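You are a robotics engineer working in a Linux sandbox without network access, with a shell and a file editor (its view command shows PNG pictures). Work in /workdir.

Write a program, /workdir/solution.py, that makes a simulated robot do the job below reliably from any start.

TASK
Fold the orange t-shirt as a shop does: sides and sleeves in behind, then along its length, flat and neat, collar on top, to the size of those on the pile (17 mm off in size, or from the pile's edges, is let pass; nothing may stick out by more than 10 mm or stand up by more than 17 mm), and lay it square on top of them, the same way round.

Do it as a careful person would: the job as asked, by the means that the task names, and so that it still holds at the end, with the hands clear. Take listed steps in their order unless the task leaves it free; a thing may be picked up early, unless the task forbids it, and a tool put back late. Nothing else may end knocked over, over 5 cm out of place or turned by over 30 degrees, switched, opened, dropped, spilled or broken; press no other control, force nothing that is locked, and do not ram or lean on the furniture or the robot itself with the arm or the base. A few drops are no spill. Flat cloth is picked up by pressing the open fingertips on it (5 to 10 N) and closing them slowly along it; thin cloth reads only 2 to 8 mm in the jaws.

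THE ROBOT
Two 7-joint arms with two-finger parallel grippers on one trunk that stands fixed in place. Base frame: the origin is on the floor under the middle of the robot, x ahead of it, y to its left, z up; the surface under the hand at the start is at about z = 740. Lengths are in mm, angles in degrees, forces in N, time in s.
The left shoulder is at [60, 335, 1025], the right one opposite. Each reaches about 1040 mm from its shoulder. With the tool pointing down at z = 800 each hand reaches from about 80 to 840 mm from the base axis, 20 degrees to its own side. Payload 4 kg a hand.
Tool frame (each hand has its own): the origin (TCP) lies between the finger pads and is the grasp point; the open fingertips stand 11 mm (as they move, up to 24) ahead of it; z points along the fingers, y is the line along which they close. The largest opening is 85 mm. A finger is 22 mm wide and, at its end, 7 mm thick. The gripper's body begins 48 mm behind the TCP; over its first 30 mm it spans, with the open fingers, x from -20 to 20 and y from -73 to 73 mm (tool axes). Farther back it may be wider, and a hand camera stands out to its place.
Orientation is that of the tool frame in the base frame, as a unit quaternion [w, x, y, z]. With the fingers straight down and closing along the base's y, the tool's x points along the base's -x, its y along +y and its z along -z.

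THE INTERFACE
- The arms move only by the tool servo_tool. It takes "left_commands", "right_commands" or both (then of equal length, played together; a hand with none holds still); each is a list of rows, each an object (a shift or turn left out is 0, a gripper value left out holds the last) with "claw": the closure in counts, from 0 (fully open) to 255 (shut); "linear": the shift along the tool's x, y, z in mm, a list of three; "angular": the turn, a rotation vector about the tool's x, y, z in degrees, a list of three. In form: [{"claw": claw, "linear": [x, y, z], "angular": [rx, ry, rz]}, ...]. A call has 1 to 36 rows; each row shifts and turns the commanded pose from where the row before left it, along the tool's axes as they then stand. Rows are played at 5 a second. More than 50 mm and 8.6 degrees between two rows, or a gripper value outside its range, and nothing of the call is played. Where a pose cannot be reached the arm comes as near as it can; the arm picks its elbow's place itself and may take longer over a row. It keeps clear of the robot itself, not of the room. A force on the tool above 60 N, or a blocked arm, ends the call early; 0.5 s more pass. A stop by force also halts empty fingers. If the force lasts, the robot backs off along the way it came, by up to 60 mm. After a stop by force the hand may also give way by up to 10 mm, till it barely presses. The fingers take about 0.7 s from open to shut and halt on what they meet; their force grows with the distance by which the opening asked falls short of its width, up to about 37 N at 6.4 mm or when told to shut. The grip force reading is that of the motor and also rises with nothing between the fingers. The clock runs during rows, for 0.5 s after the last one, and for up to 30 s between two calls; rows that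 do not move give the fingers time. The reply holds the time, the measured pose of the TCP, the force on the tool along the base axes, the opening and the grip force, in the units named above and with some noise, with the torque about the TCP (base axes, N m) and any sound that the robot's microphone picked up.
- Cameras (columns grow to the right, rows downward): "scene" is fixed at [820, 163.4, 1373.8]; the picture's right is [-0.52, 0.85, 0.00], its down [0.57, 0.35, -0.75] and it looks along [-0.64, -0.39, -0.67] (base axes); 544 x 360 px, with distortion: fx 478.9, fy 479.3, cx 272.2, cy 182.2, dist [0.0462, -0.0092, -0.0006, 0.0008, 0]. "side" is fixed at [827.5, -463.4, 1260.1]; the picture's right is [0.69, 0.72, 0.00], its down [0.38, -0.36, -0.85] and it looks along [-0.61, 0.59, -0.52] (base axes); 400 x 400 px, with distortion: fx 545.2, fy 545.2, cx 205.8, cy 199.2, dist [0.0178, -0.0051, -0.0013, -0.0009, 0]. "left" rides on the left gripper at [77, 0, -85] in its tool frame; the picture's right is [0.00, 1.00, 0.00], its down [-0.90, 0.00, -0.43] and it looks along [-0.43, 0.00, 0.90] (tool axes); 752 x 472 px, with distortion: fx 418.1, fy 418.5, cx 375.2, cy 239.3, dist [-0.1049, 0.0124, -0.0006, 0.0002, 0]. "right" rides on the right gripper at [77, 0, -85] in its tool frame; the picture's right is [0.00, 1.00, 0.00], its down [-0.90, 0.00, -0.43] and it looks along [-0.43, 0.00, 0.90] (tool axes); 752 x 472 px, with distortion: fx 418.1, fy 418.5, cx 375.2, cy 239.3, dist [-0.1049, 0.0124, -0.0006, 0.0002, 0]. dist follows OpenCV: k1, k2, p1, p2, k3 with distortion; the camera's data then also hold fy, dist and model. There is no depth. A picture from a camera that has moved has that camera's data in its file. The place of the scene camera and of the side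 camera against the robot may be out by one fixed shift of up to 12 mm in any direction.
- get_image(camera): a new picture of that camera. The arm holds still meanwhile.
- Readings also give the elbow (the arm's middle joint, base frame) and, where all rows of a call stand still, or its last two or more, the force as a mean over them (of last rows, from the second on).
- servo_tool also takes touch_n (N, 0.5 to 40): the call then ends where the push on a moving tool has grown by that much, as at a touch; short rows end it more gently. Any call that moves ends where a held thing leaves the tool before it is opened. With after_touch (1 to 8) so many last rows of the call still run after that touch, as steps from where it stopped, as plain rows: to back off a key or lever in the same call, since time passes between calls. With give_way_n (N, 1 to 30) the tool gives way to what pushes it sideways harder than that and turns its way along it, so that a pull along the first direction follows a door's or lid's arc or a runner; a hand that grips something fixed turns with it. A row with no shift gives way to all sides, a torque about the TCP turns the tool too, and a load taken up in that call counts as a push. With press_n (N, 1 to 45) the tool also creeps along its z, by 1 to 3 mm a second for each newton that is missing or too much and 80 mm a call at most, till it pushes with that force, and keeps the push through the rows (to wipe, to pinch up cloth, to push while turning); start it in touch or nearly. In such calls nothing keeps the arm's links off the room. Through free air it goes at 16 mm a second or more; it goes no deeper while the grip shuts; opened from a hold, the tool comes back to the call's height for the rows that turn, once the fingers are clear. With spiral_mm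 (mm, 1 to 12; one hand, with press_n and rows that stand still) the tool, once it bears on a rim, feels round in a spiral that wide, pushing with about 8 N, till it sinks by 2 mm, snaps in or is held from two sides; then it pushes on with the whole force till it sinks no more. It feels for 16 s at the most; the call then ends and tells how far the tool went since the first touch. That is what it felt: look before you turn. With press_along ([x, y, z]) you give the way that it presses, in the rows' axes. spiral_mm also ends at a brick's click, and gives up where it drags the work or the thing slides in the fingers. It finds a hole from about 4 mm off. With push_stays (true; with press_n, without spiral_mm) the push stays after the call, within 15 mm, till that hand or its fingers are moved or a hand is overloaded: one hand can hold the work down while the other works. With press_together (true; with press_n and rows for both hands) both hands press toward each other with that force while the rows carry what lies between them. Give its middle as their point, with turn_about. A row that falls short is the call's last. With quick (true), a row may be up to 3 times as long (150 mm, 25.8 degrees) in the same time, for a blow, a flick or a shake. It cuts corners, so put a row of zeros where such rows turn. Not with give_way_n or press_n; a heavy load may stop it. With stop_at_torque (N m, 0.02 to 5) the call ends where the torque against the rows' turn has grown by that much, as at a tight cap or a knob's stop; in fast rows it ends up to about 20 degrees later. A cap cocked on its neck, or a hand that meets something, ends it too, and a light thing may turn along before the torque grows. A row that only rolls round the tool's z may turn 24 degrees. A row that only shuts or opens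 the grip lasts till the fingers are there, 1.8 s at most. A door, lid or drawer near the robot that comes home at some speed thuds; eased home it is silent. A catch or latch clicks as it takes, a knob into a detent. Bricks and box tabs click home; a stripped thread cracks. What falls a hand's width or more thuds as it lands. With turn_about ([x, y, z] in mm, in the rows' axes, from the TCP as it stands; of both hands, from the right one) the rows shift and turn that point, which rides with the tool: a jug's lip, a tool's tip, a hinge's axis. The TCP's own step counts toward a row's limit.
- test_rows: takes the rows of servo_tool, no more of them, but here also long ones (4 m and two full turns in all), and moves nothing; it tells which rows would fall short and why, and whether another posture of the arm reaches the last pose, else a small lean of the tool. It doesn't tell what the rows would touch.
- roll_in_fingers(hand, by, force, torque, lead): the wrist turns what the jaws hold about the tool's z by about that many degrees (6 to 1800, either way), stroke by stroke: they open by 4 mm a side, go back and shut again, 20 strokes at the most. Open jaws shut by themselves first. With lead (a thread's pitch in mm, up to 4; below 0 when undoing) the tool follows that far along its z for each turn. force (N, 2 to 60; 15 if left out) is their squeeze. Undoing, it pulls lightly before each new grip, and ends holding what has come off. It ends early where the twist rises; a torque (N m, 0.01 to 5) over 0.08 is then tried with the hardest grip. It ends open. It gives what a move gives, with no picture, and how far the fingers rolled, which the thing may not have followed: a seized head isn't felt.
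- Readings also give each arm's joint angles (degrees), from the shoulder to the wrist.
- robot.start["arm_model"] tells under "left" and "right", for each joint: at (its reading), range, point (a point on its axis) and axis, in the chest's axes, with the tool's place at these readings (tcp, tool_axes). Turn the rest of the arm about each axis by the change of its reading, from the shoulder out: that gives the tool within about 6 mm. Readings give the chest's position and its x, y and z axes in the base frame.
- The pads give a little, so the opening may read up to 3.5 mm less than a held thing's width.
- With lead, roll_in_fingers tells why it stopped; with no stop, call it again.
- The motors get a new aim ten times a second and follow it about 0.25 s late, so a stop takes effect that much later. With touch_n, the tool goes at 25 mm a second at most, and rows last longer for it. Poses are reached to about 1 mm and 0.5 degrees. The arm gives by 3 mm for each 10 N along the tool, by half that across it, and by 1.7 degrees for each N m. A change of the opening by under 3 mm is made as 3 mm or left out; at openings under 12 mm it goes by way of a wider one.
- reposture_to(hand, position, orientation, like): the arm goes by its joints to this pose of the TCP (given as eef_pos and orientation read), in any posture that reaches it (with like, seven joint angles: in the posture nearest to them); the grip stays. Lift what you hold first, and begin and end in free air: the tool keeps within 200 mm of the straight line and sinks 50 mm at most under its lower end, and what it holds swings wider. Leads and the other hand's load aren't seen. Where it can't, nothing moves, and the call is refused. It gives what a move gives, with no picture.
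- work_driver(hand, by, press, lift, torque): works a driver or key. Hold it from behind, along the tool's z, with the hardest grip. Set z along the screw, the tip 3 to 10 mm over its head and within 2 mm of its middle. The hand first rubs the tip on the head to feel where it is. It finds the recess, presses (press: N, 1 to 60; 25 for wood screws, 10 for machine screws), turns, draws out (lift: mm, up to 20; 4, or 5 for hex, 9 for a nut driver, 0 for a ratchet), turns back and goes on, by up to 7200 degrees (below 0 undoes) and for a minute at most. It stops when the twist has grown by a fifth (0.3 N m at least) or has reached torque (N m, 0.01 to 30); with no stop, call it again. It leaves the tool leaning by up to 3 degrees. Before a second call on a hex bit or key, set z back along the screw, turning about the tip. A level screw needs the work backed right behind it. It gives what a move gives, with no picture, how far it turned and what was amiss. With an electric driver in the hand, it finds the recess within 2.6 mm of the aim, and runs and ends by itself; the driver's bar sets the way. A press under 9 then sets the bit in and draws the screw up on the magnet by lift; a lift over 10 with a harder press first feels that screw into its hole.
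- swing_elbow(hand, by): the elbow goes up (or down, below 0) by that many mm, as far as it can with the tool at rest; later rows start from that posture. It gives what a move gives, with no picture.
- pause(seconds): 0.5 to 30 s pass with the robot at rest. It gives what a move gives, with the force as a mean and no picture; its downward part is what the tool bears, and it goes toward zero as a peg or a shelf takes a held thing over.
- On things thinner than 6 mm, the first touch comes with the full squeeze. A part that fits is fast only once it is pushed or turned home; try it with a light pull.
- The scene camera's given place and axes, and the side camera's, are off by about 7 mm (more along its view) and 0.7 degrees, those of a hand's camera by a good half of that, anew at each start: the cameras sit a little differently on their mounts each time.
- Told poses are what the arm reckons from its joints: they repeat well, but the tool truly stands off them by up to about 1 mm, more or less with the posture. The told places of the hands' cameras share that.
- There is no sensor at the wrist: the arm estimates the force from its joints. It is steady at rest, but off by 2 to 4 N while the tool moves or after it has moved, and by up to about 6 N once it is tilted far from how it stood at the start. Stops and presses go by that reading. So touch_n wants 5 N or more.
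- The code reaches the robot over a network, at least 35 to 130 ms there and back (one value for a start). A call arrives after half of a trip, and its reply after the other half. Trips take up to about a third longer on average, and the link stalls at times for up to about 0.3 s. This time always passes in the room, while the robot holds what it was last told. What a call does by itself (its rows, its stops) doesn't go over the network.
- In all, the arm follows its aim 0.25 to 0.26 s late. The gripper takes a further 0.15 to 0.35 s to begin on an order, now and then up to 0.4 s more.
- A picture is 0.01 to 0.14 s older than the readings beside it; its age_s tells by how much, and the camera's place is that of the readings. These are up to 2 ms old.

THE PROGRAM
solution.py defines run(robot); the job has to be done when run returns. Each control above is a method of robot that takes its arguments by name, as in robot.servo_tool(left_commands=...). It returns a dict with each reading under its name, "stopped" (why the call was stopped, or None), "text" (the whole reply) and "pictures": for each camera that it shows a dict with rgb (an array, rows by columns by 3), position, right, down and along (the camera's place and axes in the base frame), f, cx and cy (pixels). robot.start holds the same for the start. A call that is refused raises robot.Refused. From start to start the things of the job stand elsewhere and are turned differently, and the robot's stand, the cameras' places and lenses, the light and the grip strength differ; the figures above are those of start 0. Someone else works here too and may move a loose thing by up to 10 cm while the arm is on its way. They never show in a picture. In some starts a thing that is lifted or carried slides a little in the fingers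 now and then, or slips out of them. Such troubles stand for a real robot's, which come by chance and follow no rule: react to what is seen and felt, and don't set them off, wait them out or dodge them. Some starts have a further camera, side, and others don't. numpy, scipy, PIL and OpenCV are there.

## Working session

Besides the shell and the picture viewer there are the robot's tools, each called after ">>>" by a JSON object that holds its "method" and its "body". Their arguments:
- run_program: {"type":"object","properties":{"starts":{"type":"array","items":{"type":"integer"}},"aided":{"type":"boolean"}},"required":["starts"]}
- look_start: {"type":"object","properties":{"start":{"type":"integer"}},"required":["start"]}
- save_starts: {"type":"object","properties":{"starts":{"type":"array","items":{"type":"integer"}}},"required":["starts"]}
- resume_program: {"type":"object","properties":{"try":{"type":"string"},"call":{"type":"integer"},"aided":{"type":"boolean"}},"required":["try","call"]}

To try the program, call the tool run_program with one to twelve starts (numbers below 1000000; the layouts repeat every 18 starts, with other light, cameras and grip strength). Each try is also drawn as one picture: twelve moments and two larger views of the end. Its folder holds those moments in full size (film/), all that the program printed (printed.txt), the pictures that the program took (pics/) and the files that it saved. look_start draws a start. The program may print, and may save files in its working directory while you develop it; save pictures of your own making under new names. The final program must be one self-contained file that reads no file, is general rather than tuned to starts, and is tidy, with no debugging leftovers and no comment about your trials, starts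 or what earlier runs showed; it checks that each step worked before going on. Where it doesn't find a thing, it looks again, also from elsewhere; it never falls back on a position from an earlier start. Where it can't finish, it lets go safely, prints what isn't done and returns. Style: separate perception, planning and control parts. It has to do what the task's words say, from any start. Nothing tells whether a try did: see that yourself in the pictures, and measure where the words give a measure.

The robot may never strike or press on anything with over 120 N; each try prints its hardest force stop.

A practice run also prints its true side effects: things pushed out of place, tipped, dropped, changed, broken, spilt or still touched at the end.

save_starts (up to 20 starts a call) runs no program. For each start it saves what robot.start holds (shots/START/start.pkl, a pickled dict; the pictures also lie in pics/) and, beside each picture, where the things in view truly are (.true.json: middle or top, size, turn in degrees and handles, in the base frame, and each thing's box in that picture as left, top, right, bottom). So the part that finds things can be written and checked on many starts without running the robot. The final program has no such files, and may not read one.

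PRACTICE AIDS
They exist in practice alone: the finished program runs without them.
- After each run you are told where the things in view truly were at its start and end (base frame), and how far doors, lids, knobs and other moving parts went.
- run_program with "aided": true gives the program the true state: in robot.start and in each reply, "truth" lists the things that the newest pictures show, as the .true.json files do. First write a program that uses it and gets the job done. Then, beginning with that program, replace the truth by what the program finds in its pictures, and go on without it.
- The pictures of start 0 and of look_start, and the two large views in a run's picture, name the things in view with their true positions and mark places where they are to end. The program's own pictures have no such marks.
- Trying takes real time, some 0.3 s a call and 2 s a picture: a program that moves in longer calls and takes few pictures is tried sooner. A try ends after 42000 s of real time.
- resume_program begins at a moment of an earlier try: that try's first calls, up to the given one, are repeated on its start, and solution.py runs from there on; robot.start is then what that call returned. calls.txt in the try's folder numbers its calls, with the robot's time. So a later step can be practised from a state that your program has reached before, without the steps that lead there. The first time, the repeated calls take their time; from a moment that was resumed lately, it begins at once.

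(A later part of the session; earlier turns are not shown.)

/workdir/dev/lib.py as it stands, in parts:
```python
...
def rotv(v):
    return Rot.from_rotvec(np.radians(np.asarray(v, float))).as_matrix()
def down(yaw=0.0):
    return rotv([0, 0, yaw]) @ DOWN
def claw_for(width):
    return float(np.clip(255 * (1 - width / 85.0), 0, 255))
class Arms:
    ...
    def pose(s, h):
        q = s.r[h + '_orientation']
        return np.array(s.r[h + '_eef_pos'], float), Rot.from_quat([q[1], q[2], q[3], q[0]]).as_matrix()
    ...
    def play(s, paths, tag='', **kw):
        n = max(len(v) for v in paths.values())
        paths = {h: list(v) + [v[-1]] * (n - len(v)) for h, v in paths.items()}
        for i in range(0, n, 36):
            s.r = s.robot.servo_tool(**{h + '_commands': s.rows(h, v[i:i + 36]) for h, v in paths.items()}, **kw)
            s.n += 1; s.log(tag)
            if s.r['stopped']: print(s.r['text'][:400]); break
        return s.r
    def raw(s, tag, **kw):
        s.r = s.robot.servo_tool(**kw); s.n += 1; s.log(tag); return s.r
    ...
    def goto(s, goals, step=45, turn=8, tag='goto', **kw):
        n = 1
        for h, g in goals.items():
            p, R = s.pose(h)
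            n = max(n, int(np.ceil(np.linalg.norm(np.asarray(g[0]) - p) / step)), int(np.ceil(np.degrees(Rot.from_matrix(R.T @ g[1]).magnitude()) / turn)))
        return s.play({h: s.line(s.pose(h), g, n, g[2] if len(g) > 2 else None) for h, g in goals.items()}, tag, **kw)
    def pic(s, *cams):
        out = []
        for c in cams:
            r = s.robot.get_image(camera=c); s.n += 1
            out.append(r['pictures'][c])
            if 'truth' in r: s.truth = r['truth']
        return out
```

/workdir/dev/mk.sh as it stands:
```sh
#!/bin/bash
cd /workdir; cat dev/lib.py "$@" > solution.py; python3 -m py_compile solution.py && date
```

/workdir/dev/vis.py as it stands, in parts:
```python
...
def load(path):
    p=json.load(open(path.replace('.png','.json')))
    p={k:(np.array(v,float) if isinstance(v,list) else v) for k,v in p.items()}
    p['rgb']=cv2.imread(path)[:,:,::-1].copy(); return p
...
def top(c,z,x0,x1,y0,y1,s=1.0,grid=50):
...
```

View /workdir/view/a.png

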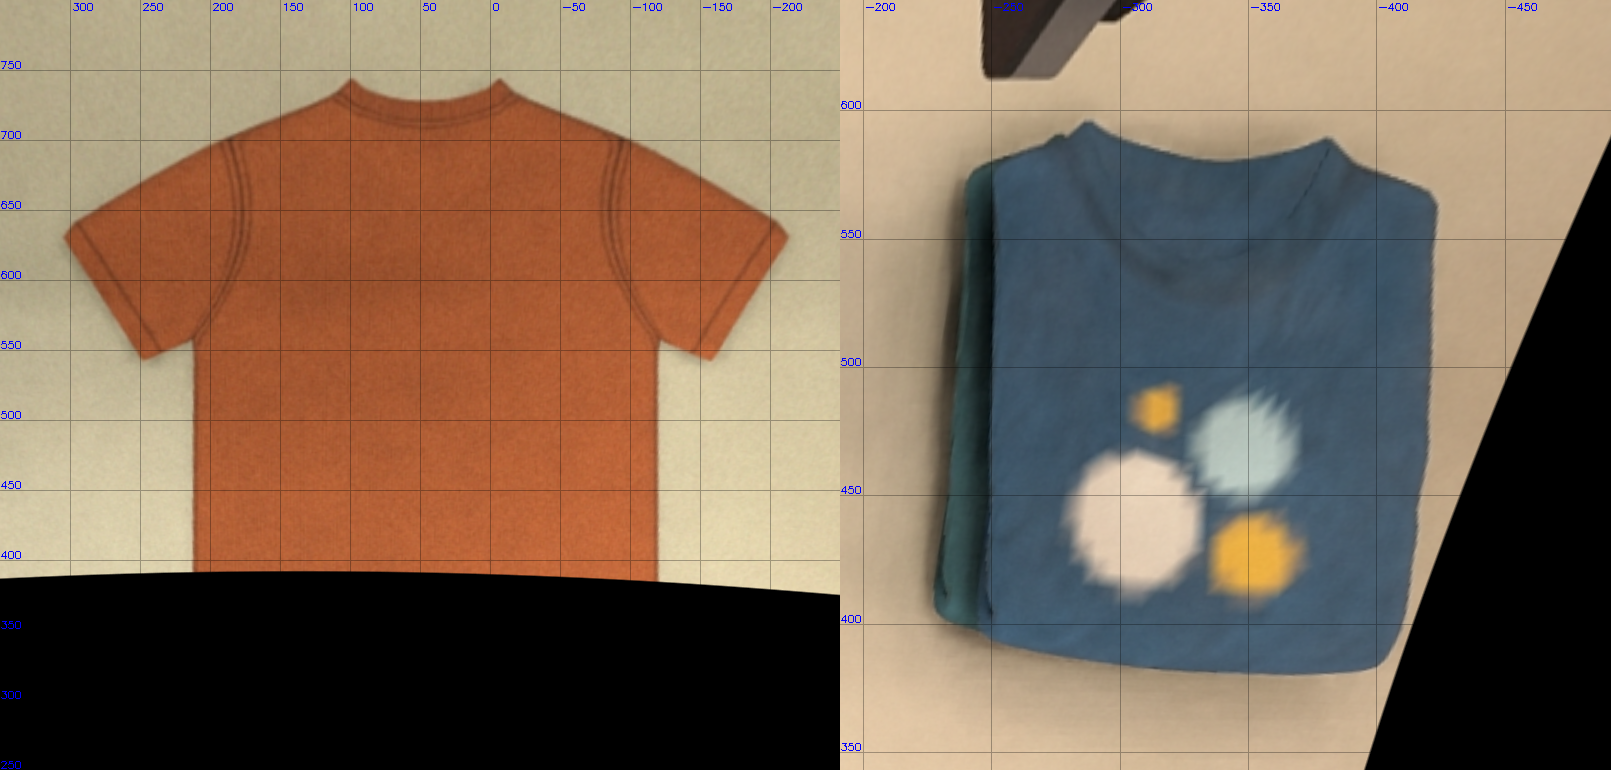

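```bash
cd /workdir; cat >> dev/lib.py <<'E'
TABLE = 740.0
Z = np.array([0, 0, 1.0])
def tip_len(w):
    return float(np.interp(w, [0, 20, 45, 65, 85], [24, 23.6, 21.5, 17.5, 11]))
def truth_frame(truth):
    t = [x for x in truth if 'orange' in x['name']][0]
    c = np.array(t['own_corners'], float); o = (c[0] + c[1]) / 2; o[2] = TABLE
    u = np.array(t['neck']) - o; u[2] = 0; u /= np.linalg.norm(u)
    return o, u, np.cross(Z, u)
def at_tip(tip, R, w=0):
    return np.asarray(tip, float) - R[:, 2] * tip_len(w)
def yaw_of(u): return float(np.degrees(np.arctan2(u[1], u[0])))
def show_truth(A):
    for t in getattr(A, 'truth', []):
        if 'orange' in t['name']: print('TRUTH', t)
E
cat > dev/e2.py <<'E'
def fold_side(A, o, u, v, s, depth=22, w=36, lean=40, comp=1.0, vf=92):
    far, near = ('left', 'right') if s > 0 else ('right', 'left')
    n = v * s; R = down(yaw_of(u))
    edge = {near: (25, 166), far: (325, 252)}
    inner = {h: o + u * e[0] + n * (e[1] - depth) for h, e in edge.items()}
    c = claw_for(w)
    A.goto({h: (at_tip(inner[h] + n * w / 2 + Z * 70, R, w), R, c) for h in edge})
    A.goto({h: (at_tip(inner[h] + n * w / 2 + Z * 9, R, w), R, c) for h in edge}, step=25)
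    ws = [30, 24, 18, 12, 6, 0]
    rows = [{}] * 5; last = w
    for x in ws:
        rows.append({'claw': claw_for(x), 'linear': [float(a) for a in R.T @ (-n * (last - x) / 2 * comp)]}); last = x
    rows += [{'linear': [0, 0.01, 0]}] * 2
    A.raw('pinch', left_commands=rows, right_commands=rows, press_n=7)
    A.pic('left', 'right'); show_truth(A)
    N = 12; paths = {}
    for h, e in edge.items():
        p, Rm = A.pose(h); t0 = p + Rm[:, 2] * 24
        L = e[1] - depth - vf; path = []
        for k in range(1, N + 1):
            th = np.pi * k / N
            tip = t0 - n * (L - 6) * (1 - np.cos(th)) + Z * (0.7 * L * np.sin(th) + 14 * k / N)
            Rk = rotv(u * s * lean * max(0, (k / N - 0.4) / 0.6)) @ R
            path.append((at_tip(tip, Rk), Rk))
        paths[h] = path
    A.play({h: p[:6] for h, p in paths.items()}, 'fold1')
    A.pic('left', 'right', 'scene', 'side')
    A.play({h: p[6:] for h, p in paths.items()}, 'fold2')
    A.pic('left', 'right', 'scene', 'side'); show_truth(A)
    out = {}
    for h in edge:
        p, Rk = paths[h][-1]; c = claw_for(16)
        out[h] = [(p + Z * 1, Rk, c), (p + Z * 2, Rk), (p + Z * 3, Rk), (p - n * 12 + Z * 6, Rk), (p - n * 28 + Z * 16, Rk), (p - n * 40 + Z * 45, Rk), (p - n * 40 + Z * 90, Rk)]
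    A.play(out, 'release')
    A.pic('left', 'right', 'scene', 'side'); show_truth(A)

def run(robot):
    A = Arms(robot)
    o, u, v = truth_frame(robot.start['truth'])
    R = down(yaw_of(u))
    first = abs(o[1] - 52) < 10
    A.goto({'left': (o + u * 325 + v * 245 + Z * 220, R)})
    fold_side(A, o, u, v, 1, comp=1.0 if first else 0.01, depth=22 if first else 15)
    A.goto({'left': (o + u * 200 + v * 100 + Z * 380, R, 0), 'right': (o + u * 100 - v * 200 + Z * 300, R, 0)})
    A.pic('left', 'right', 'scene', 'side'); show_truth(A)
E
dev/mk.sh dev/e2.py
```

```text
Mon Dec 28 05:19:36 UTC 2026
```

>>> {"method": "run_program", "body": {"starts": [11,7], "aided": true}}

```text
start 11: the program ran to its end; ended at 23 s after 26 calls; force stops 0; side effects: none; picture: runs/003_start11/film.png
truly, at the start (base frame, mm): orange t-shirt middle [528.0, 53.0, 742.0], its own corners (two of the hem, then the upper outer ends) [[297.0, -114.0, 742.0], [296.0, 219.0, 742.0], [641.0, 306.0, 743.0], [644.0, -199.0, 743.0]], the middle of its top edge [731.0, 54.0, 742.0], 100% lying open; folded blue t-shirt middle [503.0, -468.0, 771.0], turned -96.0 degrees; folded teal t-shirt middle [513.0, -470.0, 750.0], turned -99.0 degrees
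truly, at the end (base frame, mm): orange t-shirt middle [525.0, 27.0, 744.0], its own corners (two of the hem, then the upper outer ends) [[294.0, -108.0, 742.0], [298.0, 101.0, 753.0], [631.0, -2.0, 753.0], [641.0, -194.0, 742.0]], the middle of its top edge [728.0, 59.0, 742.0], 80% lying open; folded blue t-shirt middle [503.0, -468.0, 771.0], turned -96.0 degrees; folded teal t-shirt middle [513.0, -470.0, 750.0], turned -99.0 degrees
767.0] F [-0.7, 2.9, 6.5] w 2.9 g 6.7 [43.7, 62.2, -42.9, 73.0, 43.9, 60.7, 88.3]
TRUTH {'name': 'orange t-shirt', 'centre': [526.0, 57.0, 742.0], 'corners': [[295.0, 205.0, 744.0], [294.0, -108.0, 742.0], [641.0, -194.0, 742.0], [655.0, 282.0, 742.0]], 'top_z': 757.0, 'own_corners': [[294.0, -108.0, 742.0], [305.0, 209.0, 745.0], [639.0, 285.0, 753.0], [641.0, -194.0, 742.0]], 'lies_open': 1.0, 'neck': [728.0, 59.0, 742.0]}
[7] fold1 t=14.1 real=139 stop=None
      left [621.8, 150.3, 865.0] F [0.9, -0.8, 0.2] w 2.3 g 40.8 [9.0, 51.6, -25.7, 64.7, 26.8, 72.0, 143.8]
      right [320.3, 148.7, 804.3] F [-2.1, -1.7, 1.4] w 2.3 g 6.5 [33.9, 53.3, -46.0, 89.1, 43.4, 50.7, 86.9]
[12] fold2 t=17.2 real=261 stop=None
      left [621.6, 19.3, 812.3] F [0.8, 0.3, 0.7] w 2.3 g 41.3 [39.9, 85.7, -12.1, 1.2, 37.7, 112.4, 145.6]
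      right [321.5, 95.7, 786.5] F [-1.9, -1.0, -0.7] w 2.3 g 5.9 [29.8, 42.9, -19.1, 122.5, 59.6, -14.5, 77.7]
TRUTH {'name': 'orange t-shirt', 'centre': [526.0, 28.0, 746.0], 'corners': [[294.0, -108.0, 742.0], [641.0, -194.0, 742.0], [720.0, 147.0, 752.0], [297.0, 157.0, 757.0]], 'top_z': 801.0, 'own_corners': [[294.0, -108.0, 742.0], [303.0, 115.0, 771.0], [638.0, 26.0, 801.0], [641.0, -194.0, 742.0]], 'lies_open': 0.8, 'neck': [728.0, 59.0, 742.0]}
[17] release t=18.6 real=309 stop=None
      left [621.4, 19.1, 810.9] F [0.6, 0.3, 0.5] w 16.4 g 0.0 [40.1, 85.9, -11.9, 1.2, 37.9, 112.4, 145.4]
      right [321.1, 92.1, 776.0] F [-2.6, -1.1, 1.2] w 16.4 g 0.1 [30.4, 46.0, -13.5, 126.3, 51.5, -27.2, 89.1]
TRUTH {'name': 'orange t-shirt', 'centre': [525.0, 27.0, 744.0], 'corners': [[294.0, -108.0, 742.0], [641.0, -194.0, 742.0], [720.0, 147.0, 752.0], [297.0, 158.0, 754.0]], 'top_z': 761.0, 'own_corners': [[294.0, -108.0, 742.0], [298.0, 107.0, 759.0], [631.0, -2.0, 753.0], [641.0, -194.0, 742.0]], 'lies_open': 0.8, 'neck': [728.0, 59.0, 742.0]}
[22] goto t=22.6 real=344 stop=None
      left [496.6, 154.3, 1120.0] F [0.6, -0.8, 0.0] w 85.3 g 0.1 [4.6, 24.6, -29.9, 64.7, 12.1, 93.6, 148.8]
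      right [397.5, -146.9, 1040.6] F [-3.4, -0.3, -0.2] w 85.3 g 0.1 [-23.4, 35.1, -86.1, 93.1, 34.8, 85.3, 115.2]
TRUTH {'name': 'orange t-shirt', 'centre': [525.0, 27.0, 744.0], 'corners': [[294.0, -108.0, 742.0], [641.0, -194.0, 742.0], [720.0, 147.0, 752.0], [297.0, 158.0, 753.0]], 'top_z': 760.0, 'own_corners': [[294.0, -108.0, 742.0], [298.0, 101.0, 753.0], [631.0, -2.0, 753.0], [641.0, -194.0, 742.0]], 'lies_open': 0.8, 'neck': [728.0, 59.0, 742.0]}

start 7: the program ran to its end; ended at 19 s after 26 calls; force stops 0; side effects: none; picture: runs/003_start7/film.png
truly, at the start (base frame, mm): orange t-shirt middle [506.0, 168.0, 742.0], its own corners (two of the hem, then the upper outer ends) [[246.0, 50.0, 742.0], [311.0, 377.0, 742.0], [668.0, 393.0, 743.0], [569.0, -102.0, 743.0]], the middle of its top edge [705.0, 128.0, 742.0], 100% lying open; folded blue t-shirt middle [357.0, -230.0, 771.0], turned -95.0 degrees; folded teal t-shirt middle [367.0, -232.0, 750.0], turned -97.0 degrees; glazed planter middle [835.0, 590.0, 825.0], turned -90.0 degrees
truly, at the end (base frame, mm): orange t-shirt middle [506.0, 168.0, 742.0], its own corners (two of the hem, then the upper outer ends) [[246.0, 50.0, 742.0], [311.0, 377.0, 742.0], [668.0, 393.0, 742.0], [569.0, -102.0, 742.0]], the middle of its top edge [705.0, 128.0, 742.0], 100% lying open; folded blue t-shirt middle [357.0, -230.0, 771.0], turned -95.0 degrees; folded teal t-shirt middle [367.0, -232.0, 750.0], turned -97.0 degrees
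808.0] F [-2.4, 0.2, 2.9] w 0.0 g 32.3 [66.2, 79.5, -15.2, 8.4, 14.9, 91.9, 101.1]
TRUTH {'name': 'orange t-shirt', 'centre': [506.0, 168.0, 742.0], 'corners': [[246.0, 50.0, 742.0], [569.0, -102.0, 743.0], [668.0, 393.0, 741.0], [311.0, 377.0, 742.0]], 'top_z': 747.0, 'own_corners': [[246.0, 50.0, 742.0], [311.0, 377.0, 742.0], [668.0, 393.0, 741.0], [569.0, -102.0, 743.0]], 'lies_open': 1.0, 'neck': [705.0, 128.0, 742.0]}
[7] fold1 t=11.8 real=45 stop=None
      left [621.3, 261.2, 873.1] F [-0.5, -0.3, -0.5] w 0.0 g 29.5 [-18.2, 61.2, -67.9, 73.7, 61.1, 83.6, 143.8]
      right [331.4, 288.1, 855.6] F [-1.7, 1.0, 1.2] w 0.0 g 32.1 [58.7, 55.9, -17.4, 54.7, 14.8, 64.4, 94.9]
[12] fold2 t=14.1 real=53 stop=None
      left [590.0, 112.2, 774.6] F [-1.6, 0.0, -2.1] w 0.0 g 29.2 [22.5, 75.1, -47.6, 58.1, 74.0, 99.1, 121.8]
      right [319.6, 223.7, 817.2] F [-1.1, 1.1, 1.5] w 0.0 g 31.9 [46.6, 43.8, -16.7, 110.9, 20.3, -11.1, 92.6]
TRUTH {'name': 'orange t-shirt', 'centre': [506.0, 168.0, 742.0], 'corners': [[246.0, 50.0, 742.0], [569.0, -102.0, 742.0], [668.0, 393.0, 742.0], [311.0, 377.0, 742.0]], 'top_z': 747.0, 'own_corners': [[246.0, 50.0, 742.0], [311.0, 377.0, 742.0], [668.0, 393.0, 742.0], [569.0, -102.0, 742.0]], 'lies_open': 1.0, 'neck': [705.0, 128.0, 742.0]}
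[17] release t=16.2 real=63 stop=None
      left [582.7, 73.6, 864.6] F [-1.8, -0.1, 0.0] w 16.0 g 0.1 [28.1, 68.7, -45.5, 49.9, 68.2, 106.0, 129.4]
      right [309.9, 183.8, 905.5] F [-0.5, -0.6, -0.5] w 16.0 g 0.1 [36.2, 31.3, -27.9, 115.2, 23.6, -1.1, 89.4]
TRUTH {'name': 'orange t-shirt', 'centre': [506.0, 168.0, 742.0], 'corners': [[246.0, 50.0, 742.0], [569.0, -102.0, 742.0], [668.0, 393.0, 742.0], [311.0, 377.0, 742.0]], 'top_z': 747.0, 'own_corners': [[246.0, 50.0, 742.0], [311.0, 377.0, 742.0], [668.0, 393.0, 742.0], [569.0, -102.0, 742.0]], 'lies_open': 1.0, 'neck': [705.0, 128.0, 742.0]}
[22] goto t=18.7 real=71 stop=None
      left [494.1, 271.1, 1121.2] F [-0.1, -0.5, 0.4] w 85.1 g 0.0 [-32.5, 34.7, -79.3, 71.0, 34.9, 99.6, 153.3]
      right [336.7, -1.9, 1040.6] F [0.3, 3.2, 1.7] w 85.1 g 0.0 [22.7, 21.4, -38.9, 86.1, 13.7, 77.1, 105.8]
TRUTH {'name': 'orange t-shirt', 'centre': [506.0, 168.0, 742.0], 'corners': [[246.0, 50.0, 742.0], [569.0, -102.0, 742.0], [668.0, 393.0, 742.0], [311.0, 377.0, 742.0]], 'top_z': 747.0, 'own_corners': [[246.0, 50.0, 742.0], [311.0, 377.0, 742.0], [668.0, 393.0, 742.0], [569.0, -102.0, 742.0]], 'lies_open': 1.0, 'neck': [705.0, 128.0, 742.0]}
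```

```bash
cd /workdir; ls runs
```

```text
002_start11
003_start11
003_start7
```

```bash
cd /workdir; grep -v TRUTH runs/003_start11/printed.txt | head -16; grep -v TRUTH runs/003_start7/printed.txt | head -30; ls runs/003_start11/pics | grep png | tr '\n' ' '; stat -c '%y %n' runs/003_start*/* | head -20
cat > dev/mont.py <<'E'
import sys, cv2, numpy as np
def mont(files, cols, out, w=600):
    ims=[]; h=int(w*472/752)
    for f in files:
        im=cv2.imread(f) if isinstance(f,str) else f
        if im is None: im=np.zeros((100,100,3),np.uint8)
        s=min(w/im.shape[1],h/im.shape[0])
        im=cv2.resize(im,None,fx=s,fy=s,interpolation=cv2.INTER_AREA)[:h,:w]
        if isinstance(f,str): cv2.putText(im,f.split('/')[-1][:-4],(3,14),0,0.45,(0,255,255),1)
        ims.append(im)
    rows=(len(ims)+cols-1)//cols
    M=np.zeros((rows*h,cols*w,3),np.uint8)
    for k,i in enumerate(ims):
        r,c=divmod(k,cols);M[r*h:r*h+i.shape[0],c*w:c*w+i.shape[1]]=i
    cv2.imwrite(out,M)
if __name__=='__main__':
    mont(sys.argv[4:],int(sys.argv[2]),sys.argv[1],int(sys.argv[3]))
E
python3 dev/mont.py view/a.png 4 480 $(ls runs/003_start11/pics/*.png | grep -v /000_)
```

```text
[1] goto t=2.5 real=4 stop=None
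      left [620.6, 297.6, 960.6] F [-0.4, 0.2, -0.1] w 85.3 g 0.1 [-11.8, 41.6, -30.5, 67.0, 20.3, 76.5, 163.1]
      right [490.5, -233.5, 1006.1] F [-1.0, -0.2, 0.2] w 85.3 g 0.1 [-25.9, 33.0, -63.1, 88.0, 29.9, 77.3, 139.8]
[2] goto t=6.3 real=9 stop=None
      left [620.8, 302.1, 831.4] F [0.2, 0.4, 0.3] w 36.9 g 0.0 [-12.0, 49.4, -28.0, 77.6, 24.6, 59.0, 159.3]
      right [321.9, 214.2, 832.7] F [-0.9, 0.3, -3.1] w 35.6 g 0.1 [45.0, 58.7, -44.6, 66.0, 39.7, 69.9, 92.0]
[3] goto t=8.2 real=18 stop=None
      left [620.3, 301.3, 771.5] F [-0.3, 0.1, 0.2] w 36.9 g 0.1 [-11.1, 54.3, -26.1, 80.1, 27.1, 51.9, 157.3]
      right [320.1, 214.1, 770.9] F [-2.0, -1.3, 0.5] w 35.6 g 0.1 [45.2, 63.5, -43.3, 68.6, 43.2, 63.6, 89.5]
[4] pinch t=11.4 real=72 stop=None
      left [621.7, 284.6, 766.1] F [-0.1, 1.3, 7.0] w 2.3 g 40.5 [-9.4, 54.8, -26.0, 80.0, 27.4, 51.1, 155.6]
      right [320.7, 199.5, 767.0] F [-0.7, 2.9, 6.5] w 2.9 g 6.7 [43.7, 62.2, -42.9, 73.0, 43.9, 60.7, 88.3]
[7] fold1 t=14.1 real=139 stop=None
      left [621.8, 150.3, 865.0] F [0.9, -0.8, 0.2] w 2.3 g 40.8 [9.0, 51.6, -25.7, 64.7, 26.8, 72.0, 143.8]
      right [320.3, 148.7, 804.3] F [-2.1, -1.7, 1.4] w 2.3 g 6.5 [33.9, 53.3, -46.0, 89.1, 43.4, 50.7, 86.9]
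[12] fold2 t=17.2 real=261 stop=None
[1] goto t=1.4 real=3 stop=None
      left [645.1, 388.9, 959.7] F [0.2, -0.9, -0.1] w 85.1 g 0.2 [-31.0, 60.0, -75.4, 58.6, 56.9, 94.5, 166.6]
      right [452.3, -80.3, 1024.4] F [0.0, 0.0, -0.6] w 85.1 g 0.0 [15.0, 24.9, -26.6, 81.5, 11.2, 76.2, 137.9]
[2] goto t=4.8 real=8 stop=None
      left [647.8, 401.3, 832.2] F [0.1, 0.5, 0.6] w 35.9 g 0.1 [-34.0, 68.5, -70.9, 69.3, 63.2, 81.1, 161.9]
      right [345.9, 335.2, 847.2] F [1.4, 0.0, 2.7] w 35.9 g 0.0 [66.3, 79.1, -17.3, 2.1, 17.0, 98.7, 102.5]
[3] goto t=6.2 real=10 stop=None
      left [647.9, 400.2, 802.3] F [0.2, -0.2, 0.1] w 35.9 g 0.1 [-34.0, 70.6, -69.4, 70.7, 64.7, 78.2, 160.8]
      right [342.3, 343.1, 829.0] F [-1.3, 0.4, 0.8] w 35.9 g 0.1 [67.0, 80.6, -15.1, 1.9, 15.0, 96.9, 102.0]
[4] pinch t=9.8 real=30 stop=None
      left [648.0, 400.4, 766.3] F [-0.8, -0.5, 4.0] w 0.0 g 29.1 [-34.0, 73.2, -67.4, 72.0, 66.4, 74.5, 159.9]
      right [342.6, 342.6, 808.0] F [-2.4, 0.2, 2.9] w 0.0 g 32.3 [66.2, 79.5, -15.2, 8.4, 14.9, 91.9, 101.1]
[7] fold1 t=11.8 real=45 stop=None
      left [621.3, 261.2, 873.1] F [-0.5, -0.3, -0.5] w 0.0 g 29.5 [-18.2, 61.2, -67.9, 73.7, 61.1, 83.6, 143.8]
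      right [331.4, 288.1, 855.6] F [-1.7, 1.0, 1.2] w 0.0 g 32.1 [58.7, 55.9, -17.4, 54.7, 14.8, 64.4, 94.9]
[12] fold2 t=14.1 real=53 stop=None
      left [590.0, 112.2, 774.6] F [-1.6, 0.0, -2.1] w 0.0 g 29.2 [22.5, 75.1, -47.6, 58.1, 74.0, 99.1, 121.8]
      right [319.6, 223.7, 817.2] F [-1.1, 1.1, 1.5] w 0.0 g 31.9 [46.6, 43.8, -16.7, 110.9, 20.3, -11.1, 92.6]
[17] release t=16.2 real=63 stop=None
      left [582.7, 73.6, 864.6] F [-1.8, -0.1, 0.0] w 16.0 g 0.1 [28.1, 68.7, -45.5, 49.9, 68.2, 106.0, 129.4]
      right [309.9, 183.8, 905.5] F [-0.5, -0.6, -0.5] w 16.0 g 0.1 [36.2, 31.3, -27.9, 115.2, 23.6, -1.1, 89.4]
[22] goto t=18.7 real=71 stop=None
      left [494.1, 271.1, 1121.2] F [-0.1, -0.5, 0.4] w 85.1 g 0.0 [-32.5, 34.7, -79.3, 71.0, 34.9, 99.6, 153.3]
      right [336.7, -1.9, 1040.6] F [0.3, 3.2, 1.7] w 85.1 g 0.0 [22.7, 21.4, -38.9, 86.1, 13.7, 77.1, 105.8]
000_left.png 000_right.png 000_scene.png 000_side.png 007_left.png 008_right.png 010_left.png 011_right.png 012_scene.png 013_side.png 015_left.png 016_right.png 017_scene.png 018_side.png 020_left.png 021_right.png 022_scene.png 023_side.png 025_left.png 026_right.png 027_scene.png 028_side.png 1970-01-01 00:00:00.000000000 +0000 runs/003_start11/calls.txt
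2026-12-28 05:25:57.435503612 +0000 runs/003_start11/film
1970-01-01 00:00:00.000000000 +0000 runs/003_start11/film.png
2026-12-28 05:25:47.059716227 +0000 runs/003_start11/pics
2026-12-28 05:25:47.063503175 +0000 runs/003_start11/printed.txt
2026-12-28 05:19:56.826927341 +0000 runs/003_start11/solution.py
1970-01-01 00:00:00.000000000 +0000 runs/003_start7/calls.txt
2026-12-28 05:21:20.931491950 +0000 runs/003_start7/film
1970-01-01 00:00:00.000000000 +0000 runs/003_start7/film.png
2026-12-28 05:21:12.309922821 +0000 runs/003_start7/pics
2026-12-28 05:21:12.315491586 +0000 runs/003_start7/printed.txt
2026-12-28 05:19:56.978159890 +0000 runs/003_start7/solution.py
```

View /workdir/view/a.png

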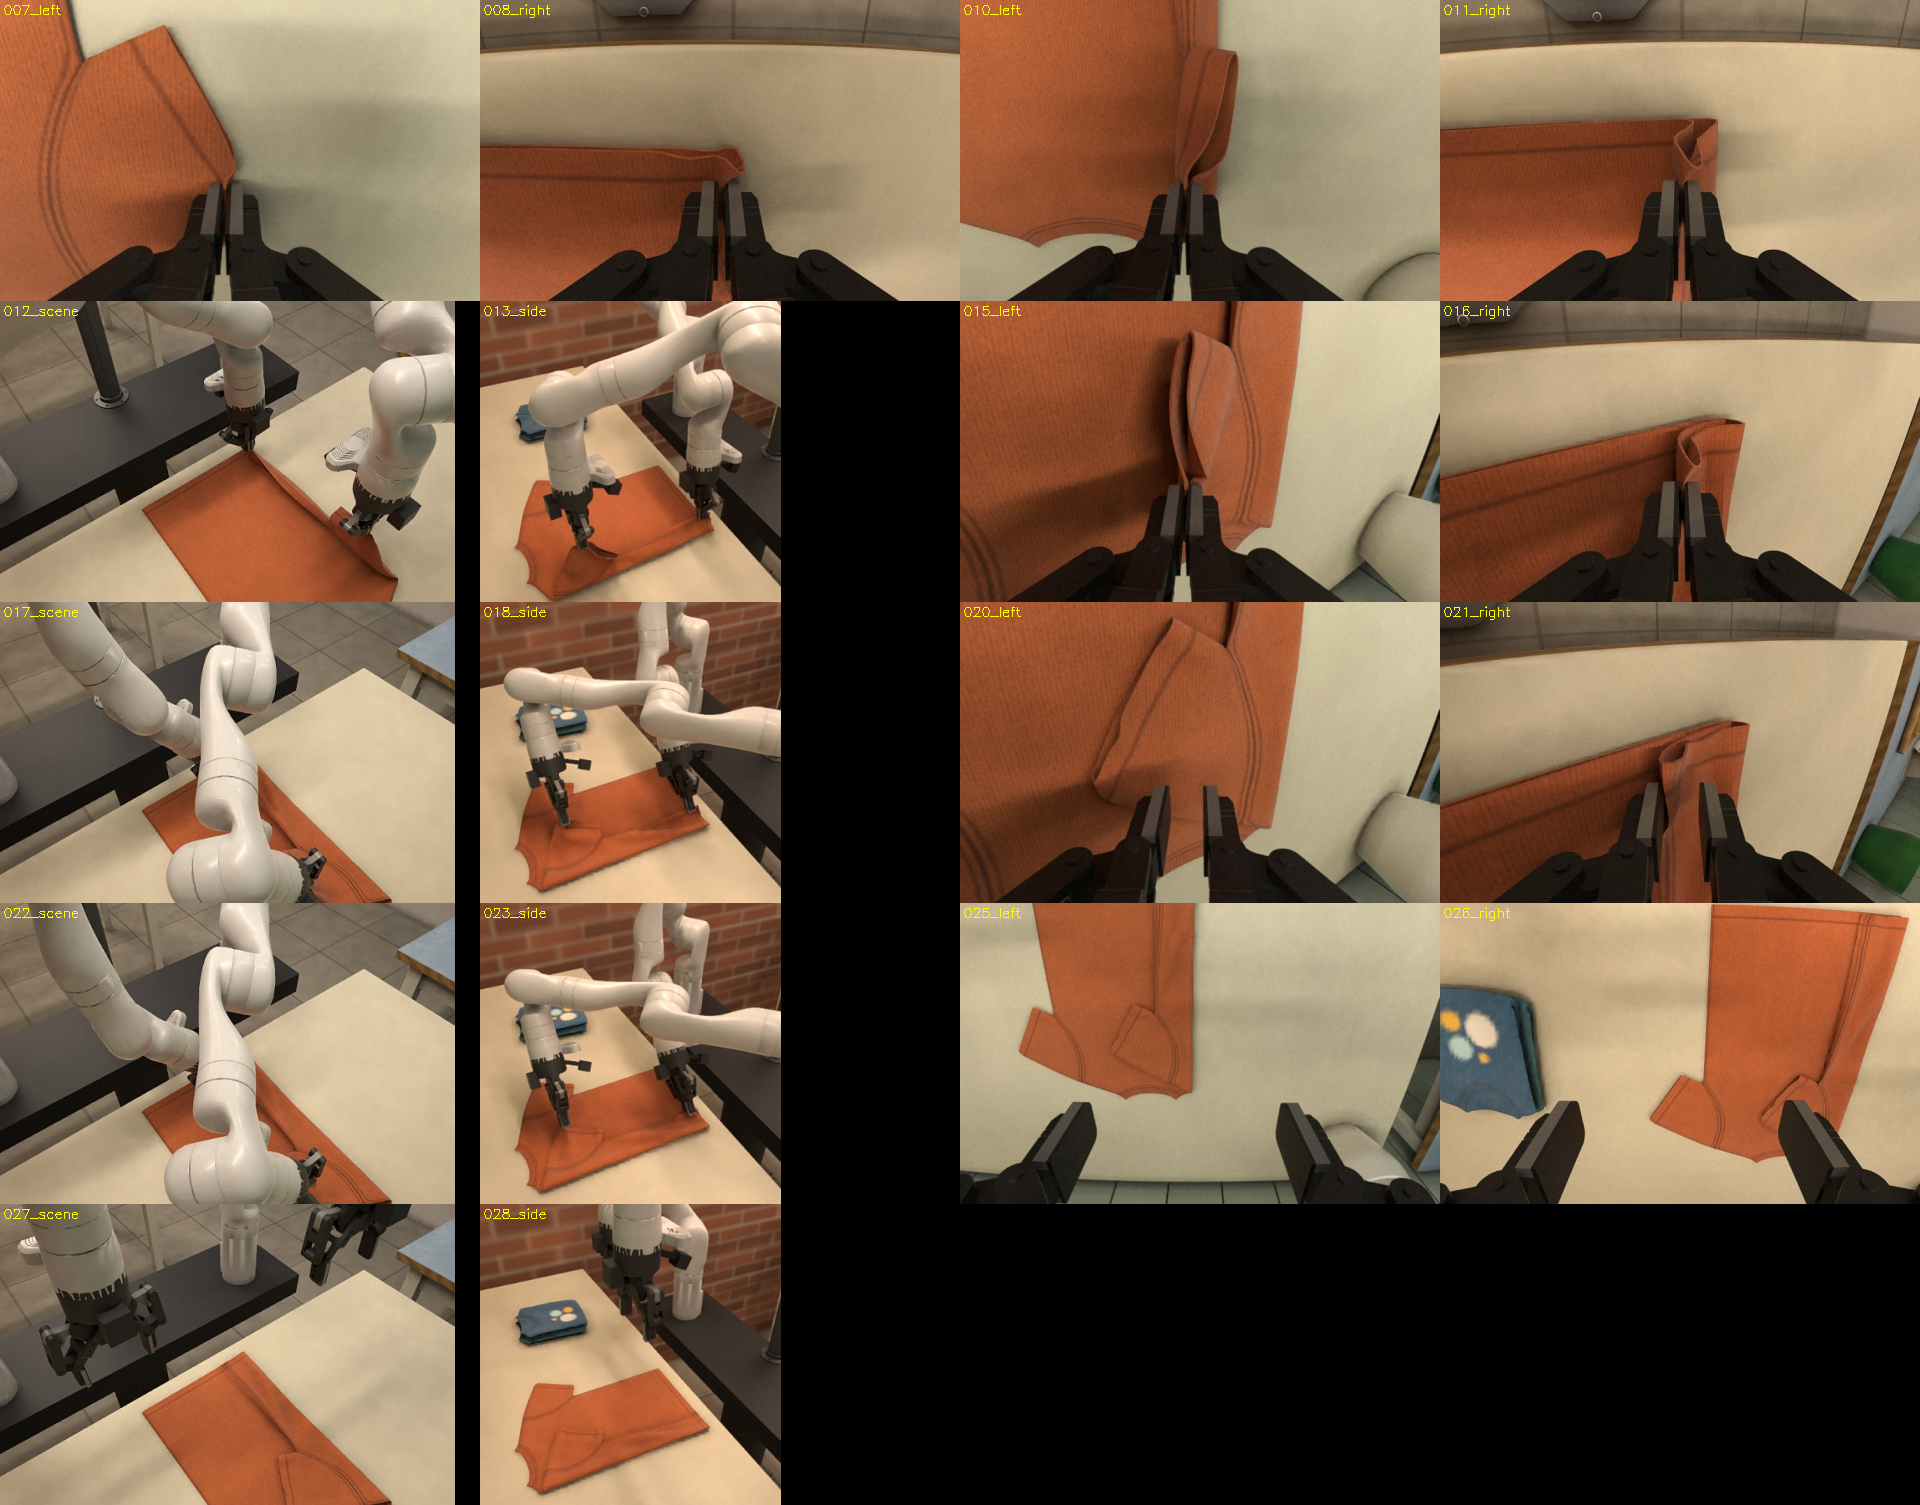

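```bash
cd /workdir; python3 - <<'E'
import sys; sys.path.insert(0,'dev')
from vis import *
a=top(load('runs/003_start11/pics/025_left.png'),745,250,800,-250,250,1.4)
b=top(load('runs/003_start11/pics/026_right.png'),745,250,800,-250,250,1.4)
cv2.imwrite('view/a.png',np.hstack([a[:770],b[:770]]))
E
grep -i -A3 "fall\|short\|reach" runs/003_start*/printed.txt | head; cat runs/003_start11/calls.txt | tr '\n' ';'
```

```text
1 2.5 s servo_tool;2 6.3 s servo_tool;3 8.2 s servo_tool;4 11.4 s servo_tool;5 11.4 s get_image;6 11.5 s get_image;7 14.1 s servo_tool;8 14.1 s get_image;9 14.2 s get_image;10 14.3 s get_image;11 14.4 s get_image;12 17.2 s servo_tool;13 17.2 s get_image;14 17.3 s get_image;15 17.4 s get_image;16 17.5 s get_image;17 18.6 s servo_tool;18 18.6 s get_image;19 18.7 s get_image;20 18.7 s get_image;21 18.8 s get_image;22 22.6 s servo_tool;23 22.6 s get_image;24 22.7 s get_image;25 22.8 s get_image;26 22.8 s get_image;
```

View /workdir/view/a.png

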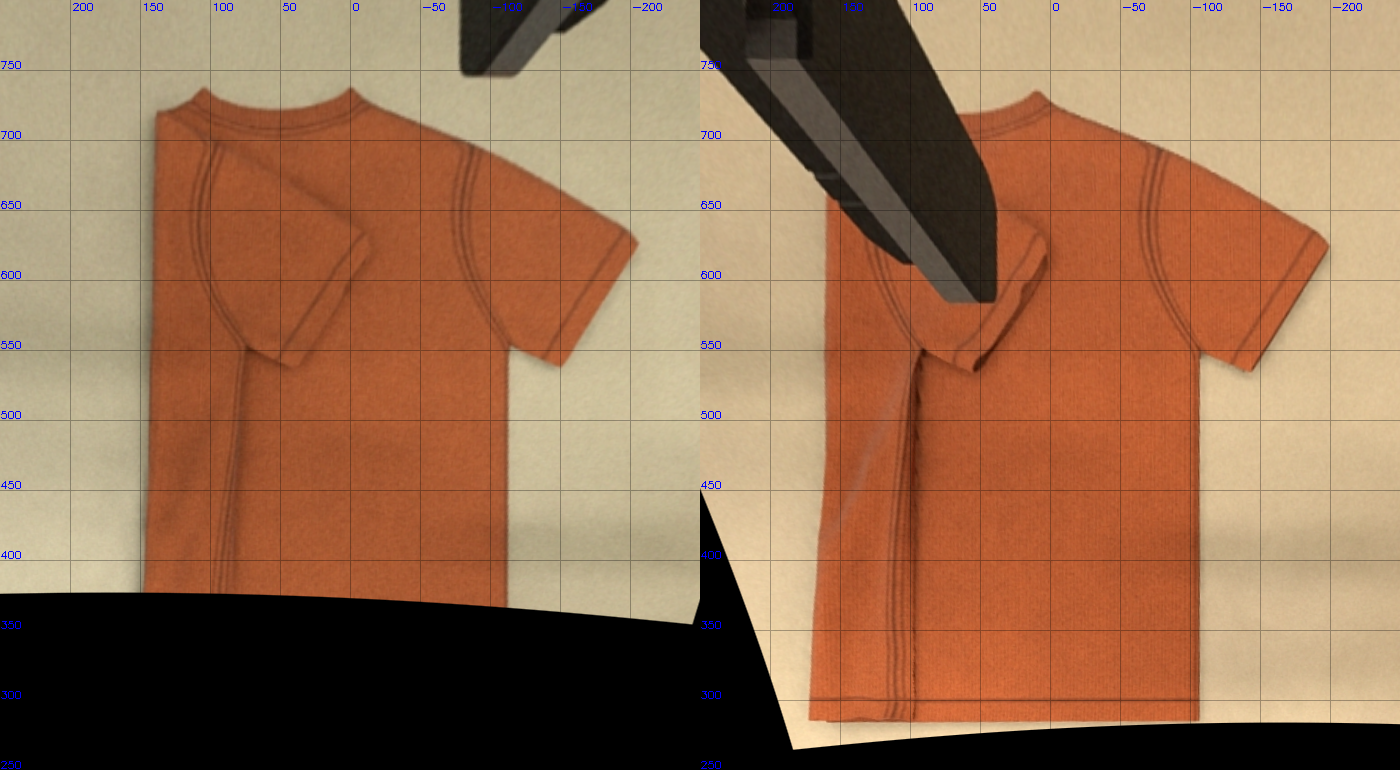

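```bash
cd /workdir; cat > dev/lib.py <<'E'
import time
from dataclasses import dataclass, field, replace
import cv2
import numpy as np
from scipy.spatial.transform import Rotation
np.set_printoptions(precision=1, suppress=True, linewidth=160)

HANDS = ('left', 'right')
UP = np.array([0.0, 0.0, 1.0])
TOOL_DOWN = np.diag([-1.0, 1.0, -1.0])
TIP = 24.0
WRIST = 309.5
TABLE = 740.0
SHOULDER = {'left': np.array([60, 335, 1025.0]), 'right': np.array([60, -335, 1025.0])}
SIDE = {'left': 1, 'right': -1}

def turn(vector):
    return Rotation.from_rotvec(np.asarray(vector, float), degrees=True).as_matrix()

def heading(yaw):
    return np.array([np.cos(np.radians(yaw)), np.sin(np.radians(yaw)), 0.0])

def bearing(vector):
    return float(np.degrees(np.arctan2(vector[1], vector[0])))

def wrap(angle):
    return (angle + 180.0) % 360.0 - 180.0

def claw_for(width):
    return float(np.clip(255 * (1 - width / 85.0), 0, 255))

@dataclass
class Pose:
    """Place of the shut fingertips, yaw (unwrapped), lean of the wrist (horizontal vector, degrees), opening."""
    tip: np.ndarray
    yaw: float
    lean: np.ndarray = field(default_factory=lambda: np.zeros(3))
    width: float = None

    @property
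    def axes(self):
        return turn(np.cross(UP, self.lean)) @ turn(UP * self.yaw) @ TOOL_DOWN

    @property
    def tcp(self):
        return self.tip - self.axes[:, 2] * TIP

    def stretch(self, hand):
        return float(np.linalg.norm(self.tcp - self.axes[:, 2] * WRIST - SHOULDER[hand]))

    def toward(self, other, part):
        return Pose(self.tip + (other.tip - self.tip) * part, self.yaw + (other.yaw - self.yaw) * part,
                    self.lean + (other.lean - self.lean) * part, other.width)

    def moved(self, shift, **changes):
        return replace(self, tip=self.tip + shift, **changes)

class Arms:
    def __init__(self, robot, yaws=None):
        self.robot, self.reply, self.n, self.t0 = robot, robot.start, 0, time.time()
        self.truth = robot.start.get('truth')
        self.yaw = {h: 0.0 for h in HANDS}
        for h in HANDS:
            joints = self.reply[h + '_joint angles']
            p, R = self.measured(h)
            forearm = bearing(p - R[:, 2] * WRIST - np.array(self.reply[h + '_elbow']))
            self.yaw[h] = forearm + SIDE[h] * (180 - joints[6])
        self.sunk = {h: 0.0 for h in HANDS}

    def measured(self, hand):
        w, x, y, z = self.reply[hand + '_orientation']
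        return np.array(self.reply[hand + '_eef_pos'], float), Rotation.from_quat([x, y, z, w]).as_matrix()

    def pose(self, hand):
        tcp, axes = self.measured(hand)
        back = -axes[:, 2]
        level = back * [1, 1, 0]
        lean = level / max(np.linalg.norm(level), 1e-9) * np.degrees(np.arccos(np.clip(back[2], -1, 1)))
        yaw = bearing((turn(np.cross(UP, lean)).T @ axes @ TOOL_DOWN)[:, 0])
        return Pose(tcp + axes[:, 2] * TIP, self.yaw[hand] + wrap(yaw - self.yaw[hand]), lean)

    def width(self, hand):
        return self.reply[hand + '_width']

    def log(self, tag):
        r = self.reply
        print('[%d] %s t=%.1f real=%.0f stop=%s' % (self.n, tag, r['t'], time.time() - self.t0, r['stopped']))
        for h in HANDS:
            p = self.pose(h)
            print('     ', h, p.tip, 'yaw %.0f' % p.yaw, 'lean', p.lean[:2], 'F', r[h + '_force'], 'w', r[h + '_width'], 'g', r[h + '_grasp_force'], np.round(r[h + '_joint angles']).astype(int).tolist())
        for line in r['text'].split('\n'):
            if not line.startswith(('t:', 'left_', 'right_', 'chest', 'left joints', 'right joints')): print('      TEXT', line[:300])

    def rows(self, hand, path):
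        place, axes = self.measured(hand)
        place = place + axes[:, 2] * self.sunk[hand]
        rows = []
        for pose in path:
            row = {'linear': (axes.T @ (pose.tcp - place)).tolist(),
                   'angular': Rotation.from_matrix(axes.T @ pose.axes).as_rotvec(degrees=True).tolist()}
            if pose.width is not None:
                row['claw'] = claw_for(pose.width)
            rows.append(row)
            place, axes = pose.tcp, pose.axes
        return rows

    def send(self, tag, rows, **options):
        self.reply = self.robot.servo_tool(**{h + '_commands': r for h, r in rows.items()}, **options)
        self.n += 1
        for h in rows:
            self.sunk[h] = 0.45 * options.get('press_n', 0)
        self.log(tag)

    def follow(self, paths, tag='', **options):
        count = max(len(p) for p in paths.values())
        paths = {h: list(p) + [p[-1]] * (count - len(p)) for h, p in paths.items()}
        for first in range(0, count, 36):
            part = {h: p[first:first + 36] for h, p in paths.items()}
            rows = {h: self.rows(h, p) for h, p in part.items()}
            for h, p in part.items():
                self.yaw[h] = p[-1].yaw
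            self.send(tag, rows, **options)
            off = max(np.linalg.norm(self.pose(h).tip - p[-1].tip) for h, p in part.items())
            if off > 5: print('      OFF %.1f' % off)
            if self.reply['stopped'] or off > 12:
                return False
        return True

    def between(self, starts, goals, step=45.0, swing=8.0):
        count = 1
        for h, goal in goals.items():
            a = starts[h]
            angle = np.hypot(goal.yaw - a.yaw, np.linalg.norm(goal.lean - a.lean))
            count = max(count, int(np.ceil(np.linalg.norm(goal.tip - a.tip) / step)), int(np.ceil(angle / swing)))
        return {h: [starts[h].toward(goal, k / count) for k in range(1, count + 1)] for h, goal in goals.items()}

    def go(self, *stages, tag='go', step=45.0, **options):
        at = {h: self.pose(h) for stage in stages for h in stage}
        paths = {h: [] for h in at}
        for stage in stages:
            goals = {**at, **stage}
            for h, part in self.between(at, goals, step).items():
                paths[h] += part
            at = goals
        return self.follow(paths, tag, **options)

    def pic(self, *cameras):
        out = []
        for c in cameras:
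            if c not in self.robot.start['pictures'] and c == 'side' and self.robot.start['t'] == 0: continue
            r = self.robot.get_image(camera=c); self.n += 1
            out.append(r['pictures'][c])
            if 'truth' in r:
                d = {t['name']: t for t in (self.truth or [])}; d.update({t['name']: t for t in r['truth']}); self.truth = list(d.values())
        return out

def V(*a): return np.array(a, float)
E
cat > dev/e3.py <<'E'
def run(robot):
    A = Arms(robot)
    print(A.yaw)
    A.go({'left': Pose(V(380, 200, 1180), 0), 'right': Pose(V(380, -280, 1180), 0)})
    A.pic('left', 'right')
    A.go({'left': Pose(V(470, 200, 1150), 90, V(0, 15, 0)), 'right': Pose(V(470, -300, 1150), -90, V(0, -15, 0))})
    A.pic('left', 'right')
    A.go({'left': Pose(V(620, 170, 1160), 180, V(-15, 0, 0)), 'right': Pose(V(620, -230, 1160), -180, V(-15, 0, 0))})
    A.pic('left', 'right')
    A.go({'left': Pose(V(480, 150, 1120), 270, V(0, 0, 0)), 'right': Pose(V(480, -300, 1120), -270, V(0, 0, 0))})
    A.pic('left', 'right')
E
dev/mk.sh dev/e3.py
```

```text
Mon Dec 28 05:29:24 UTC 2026
```

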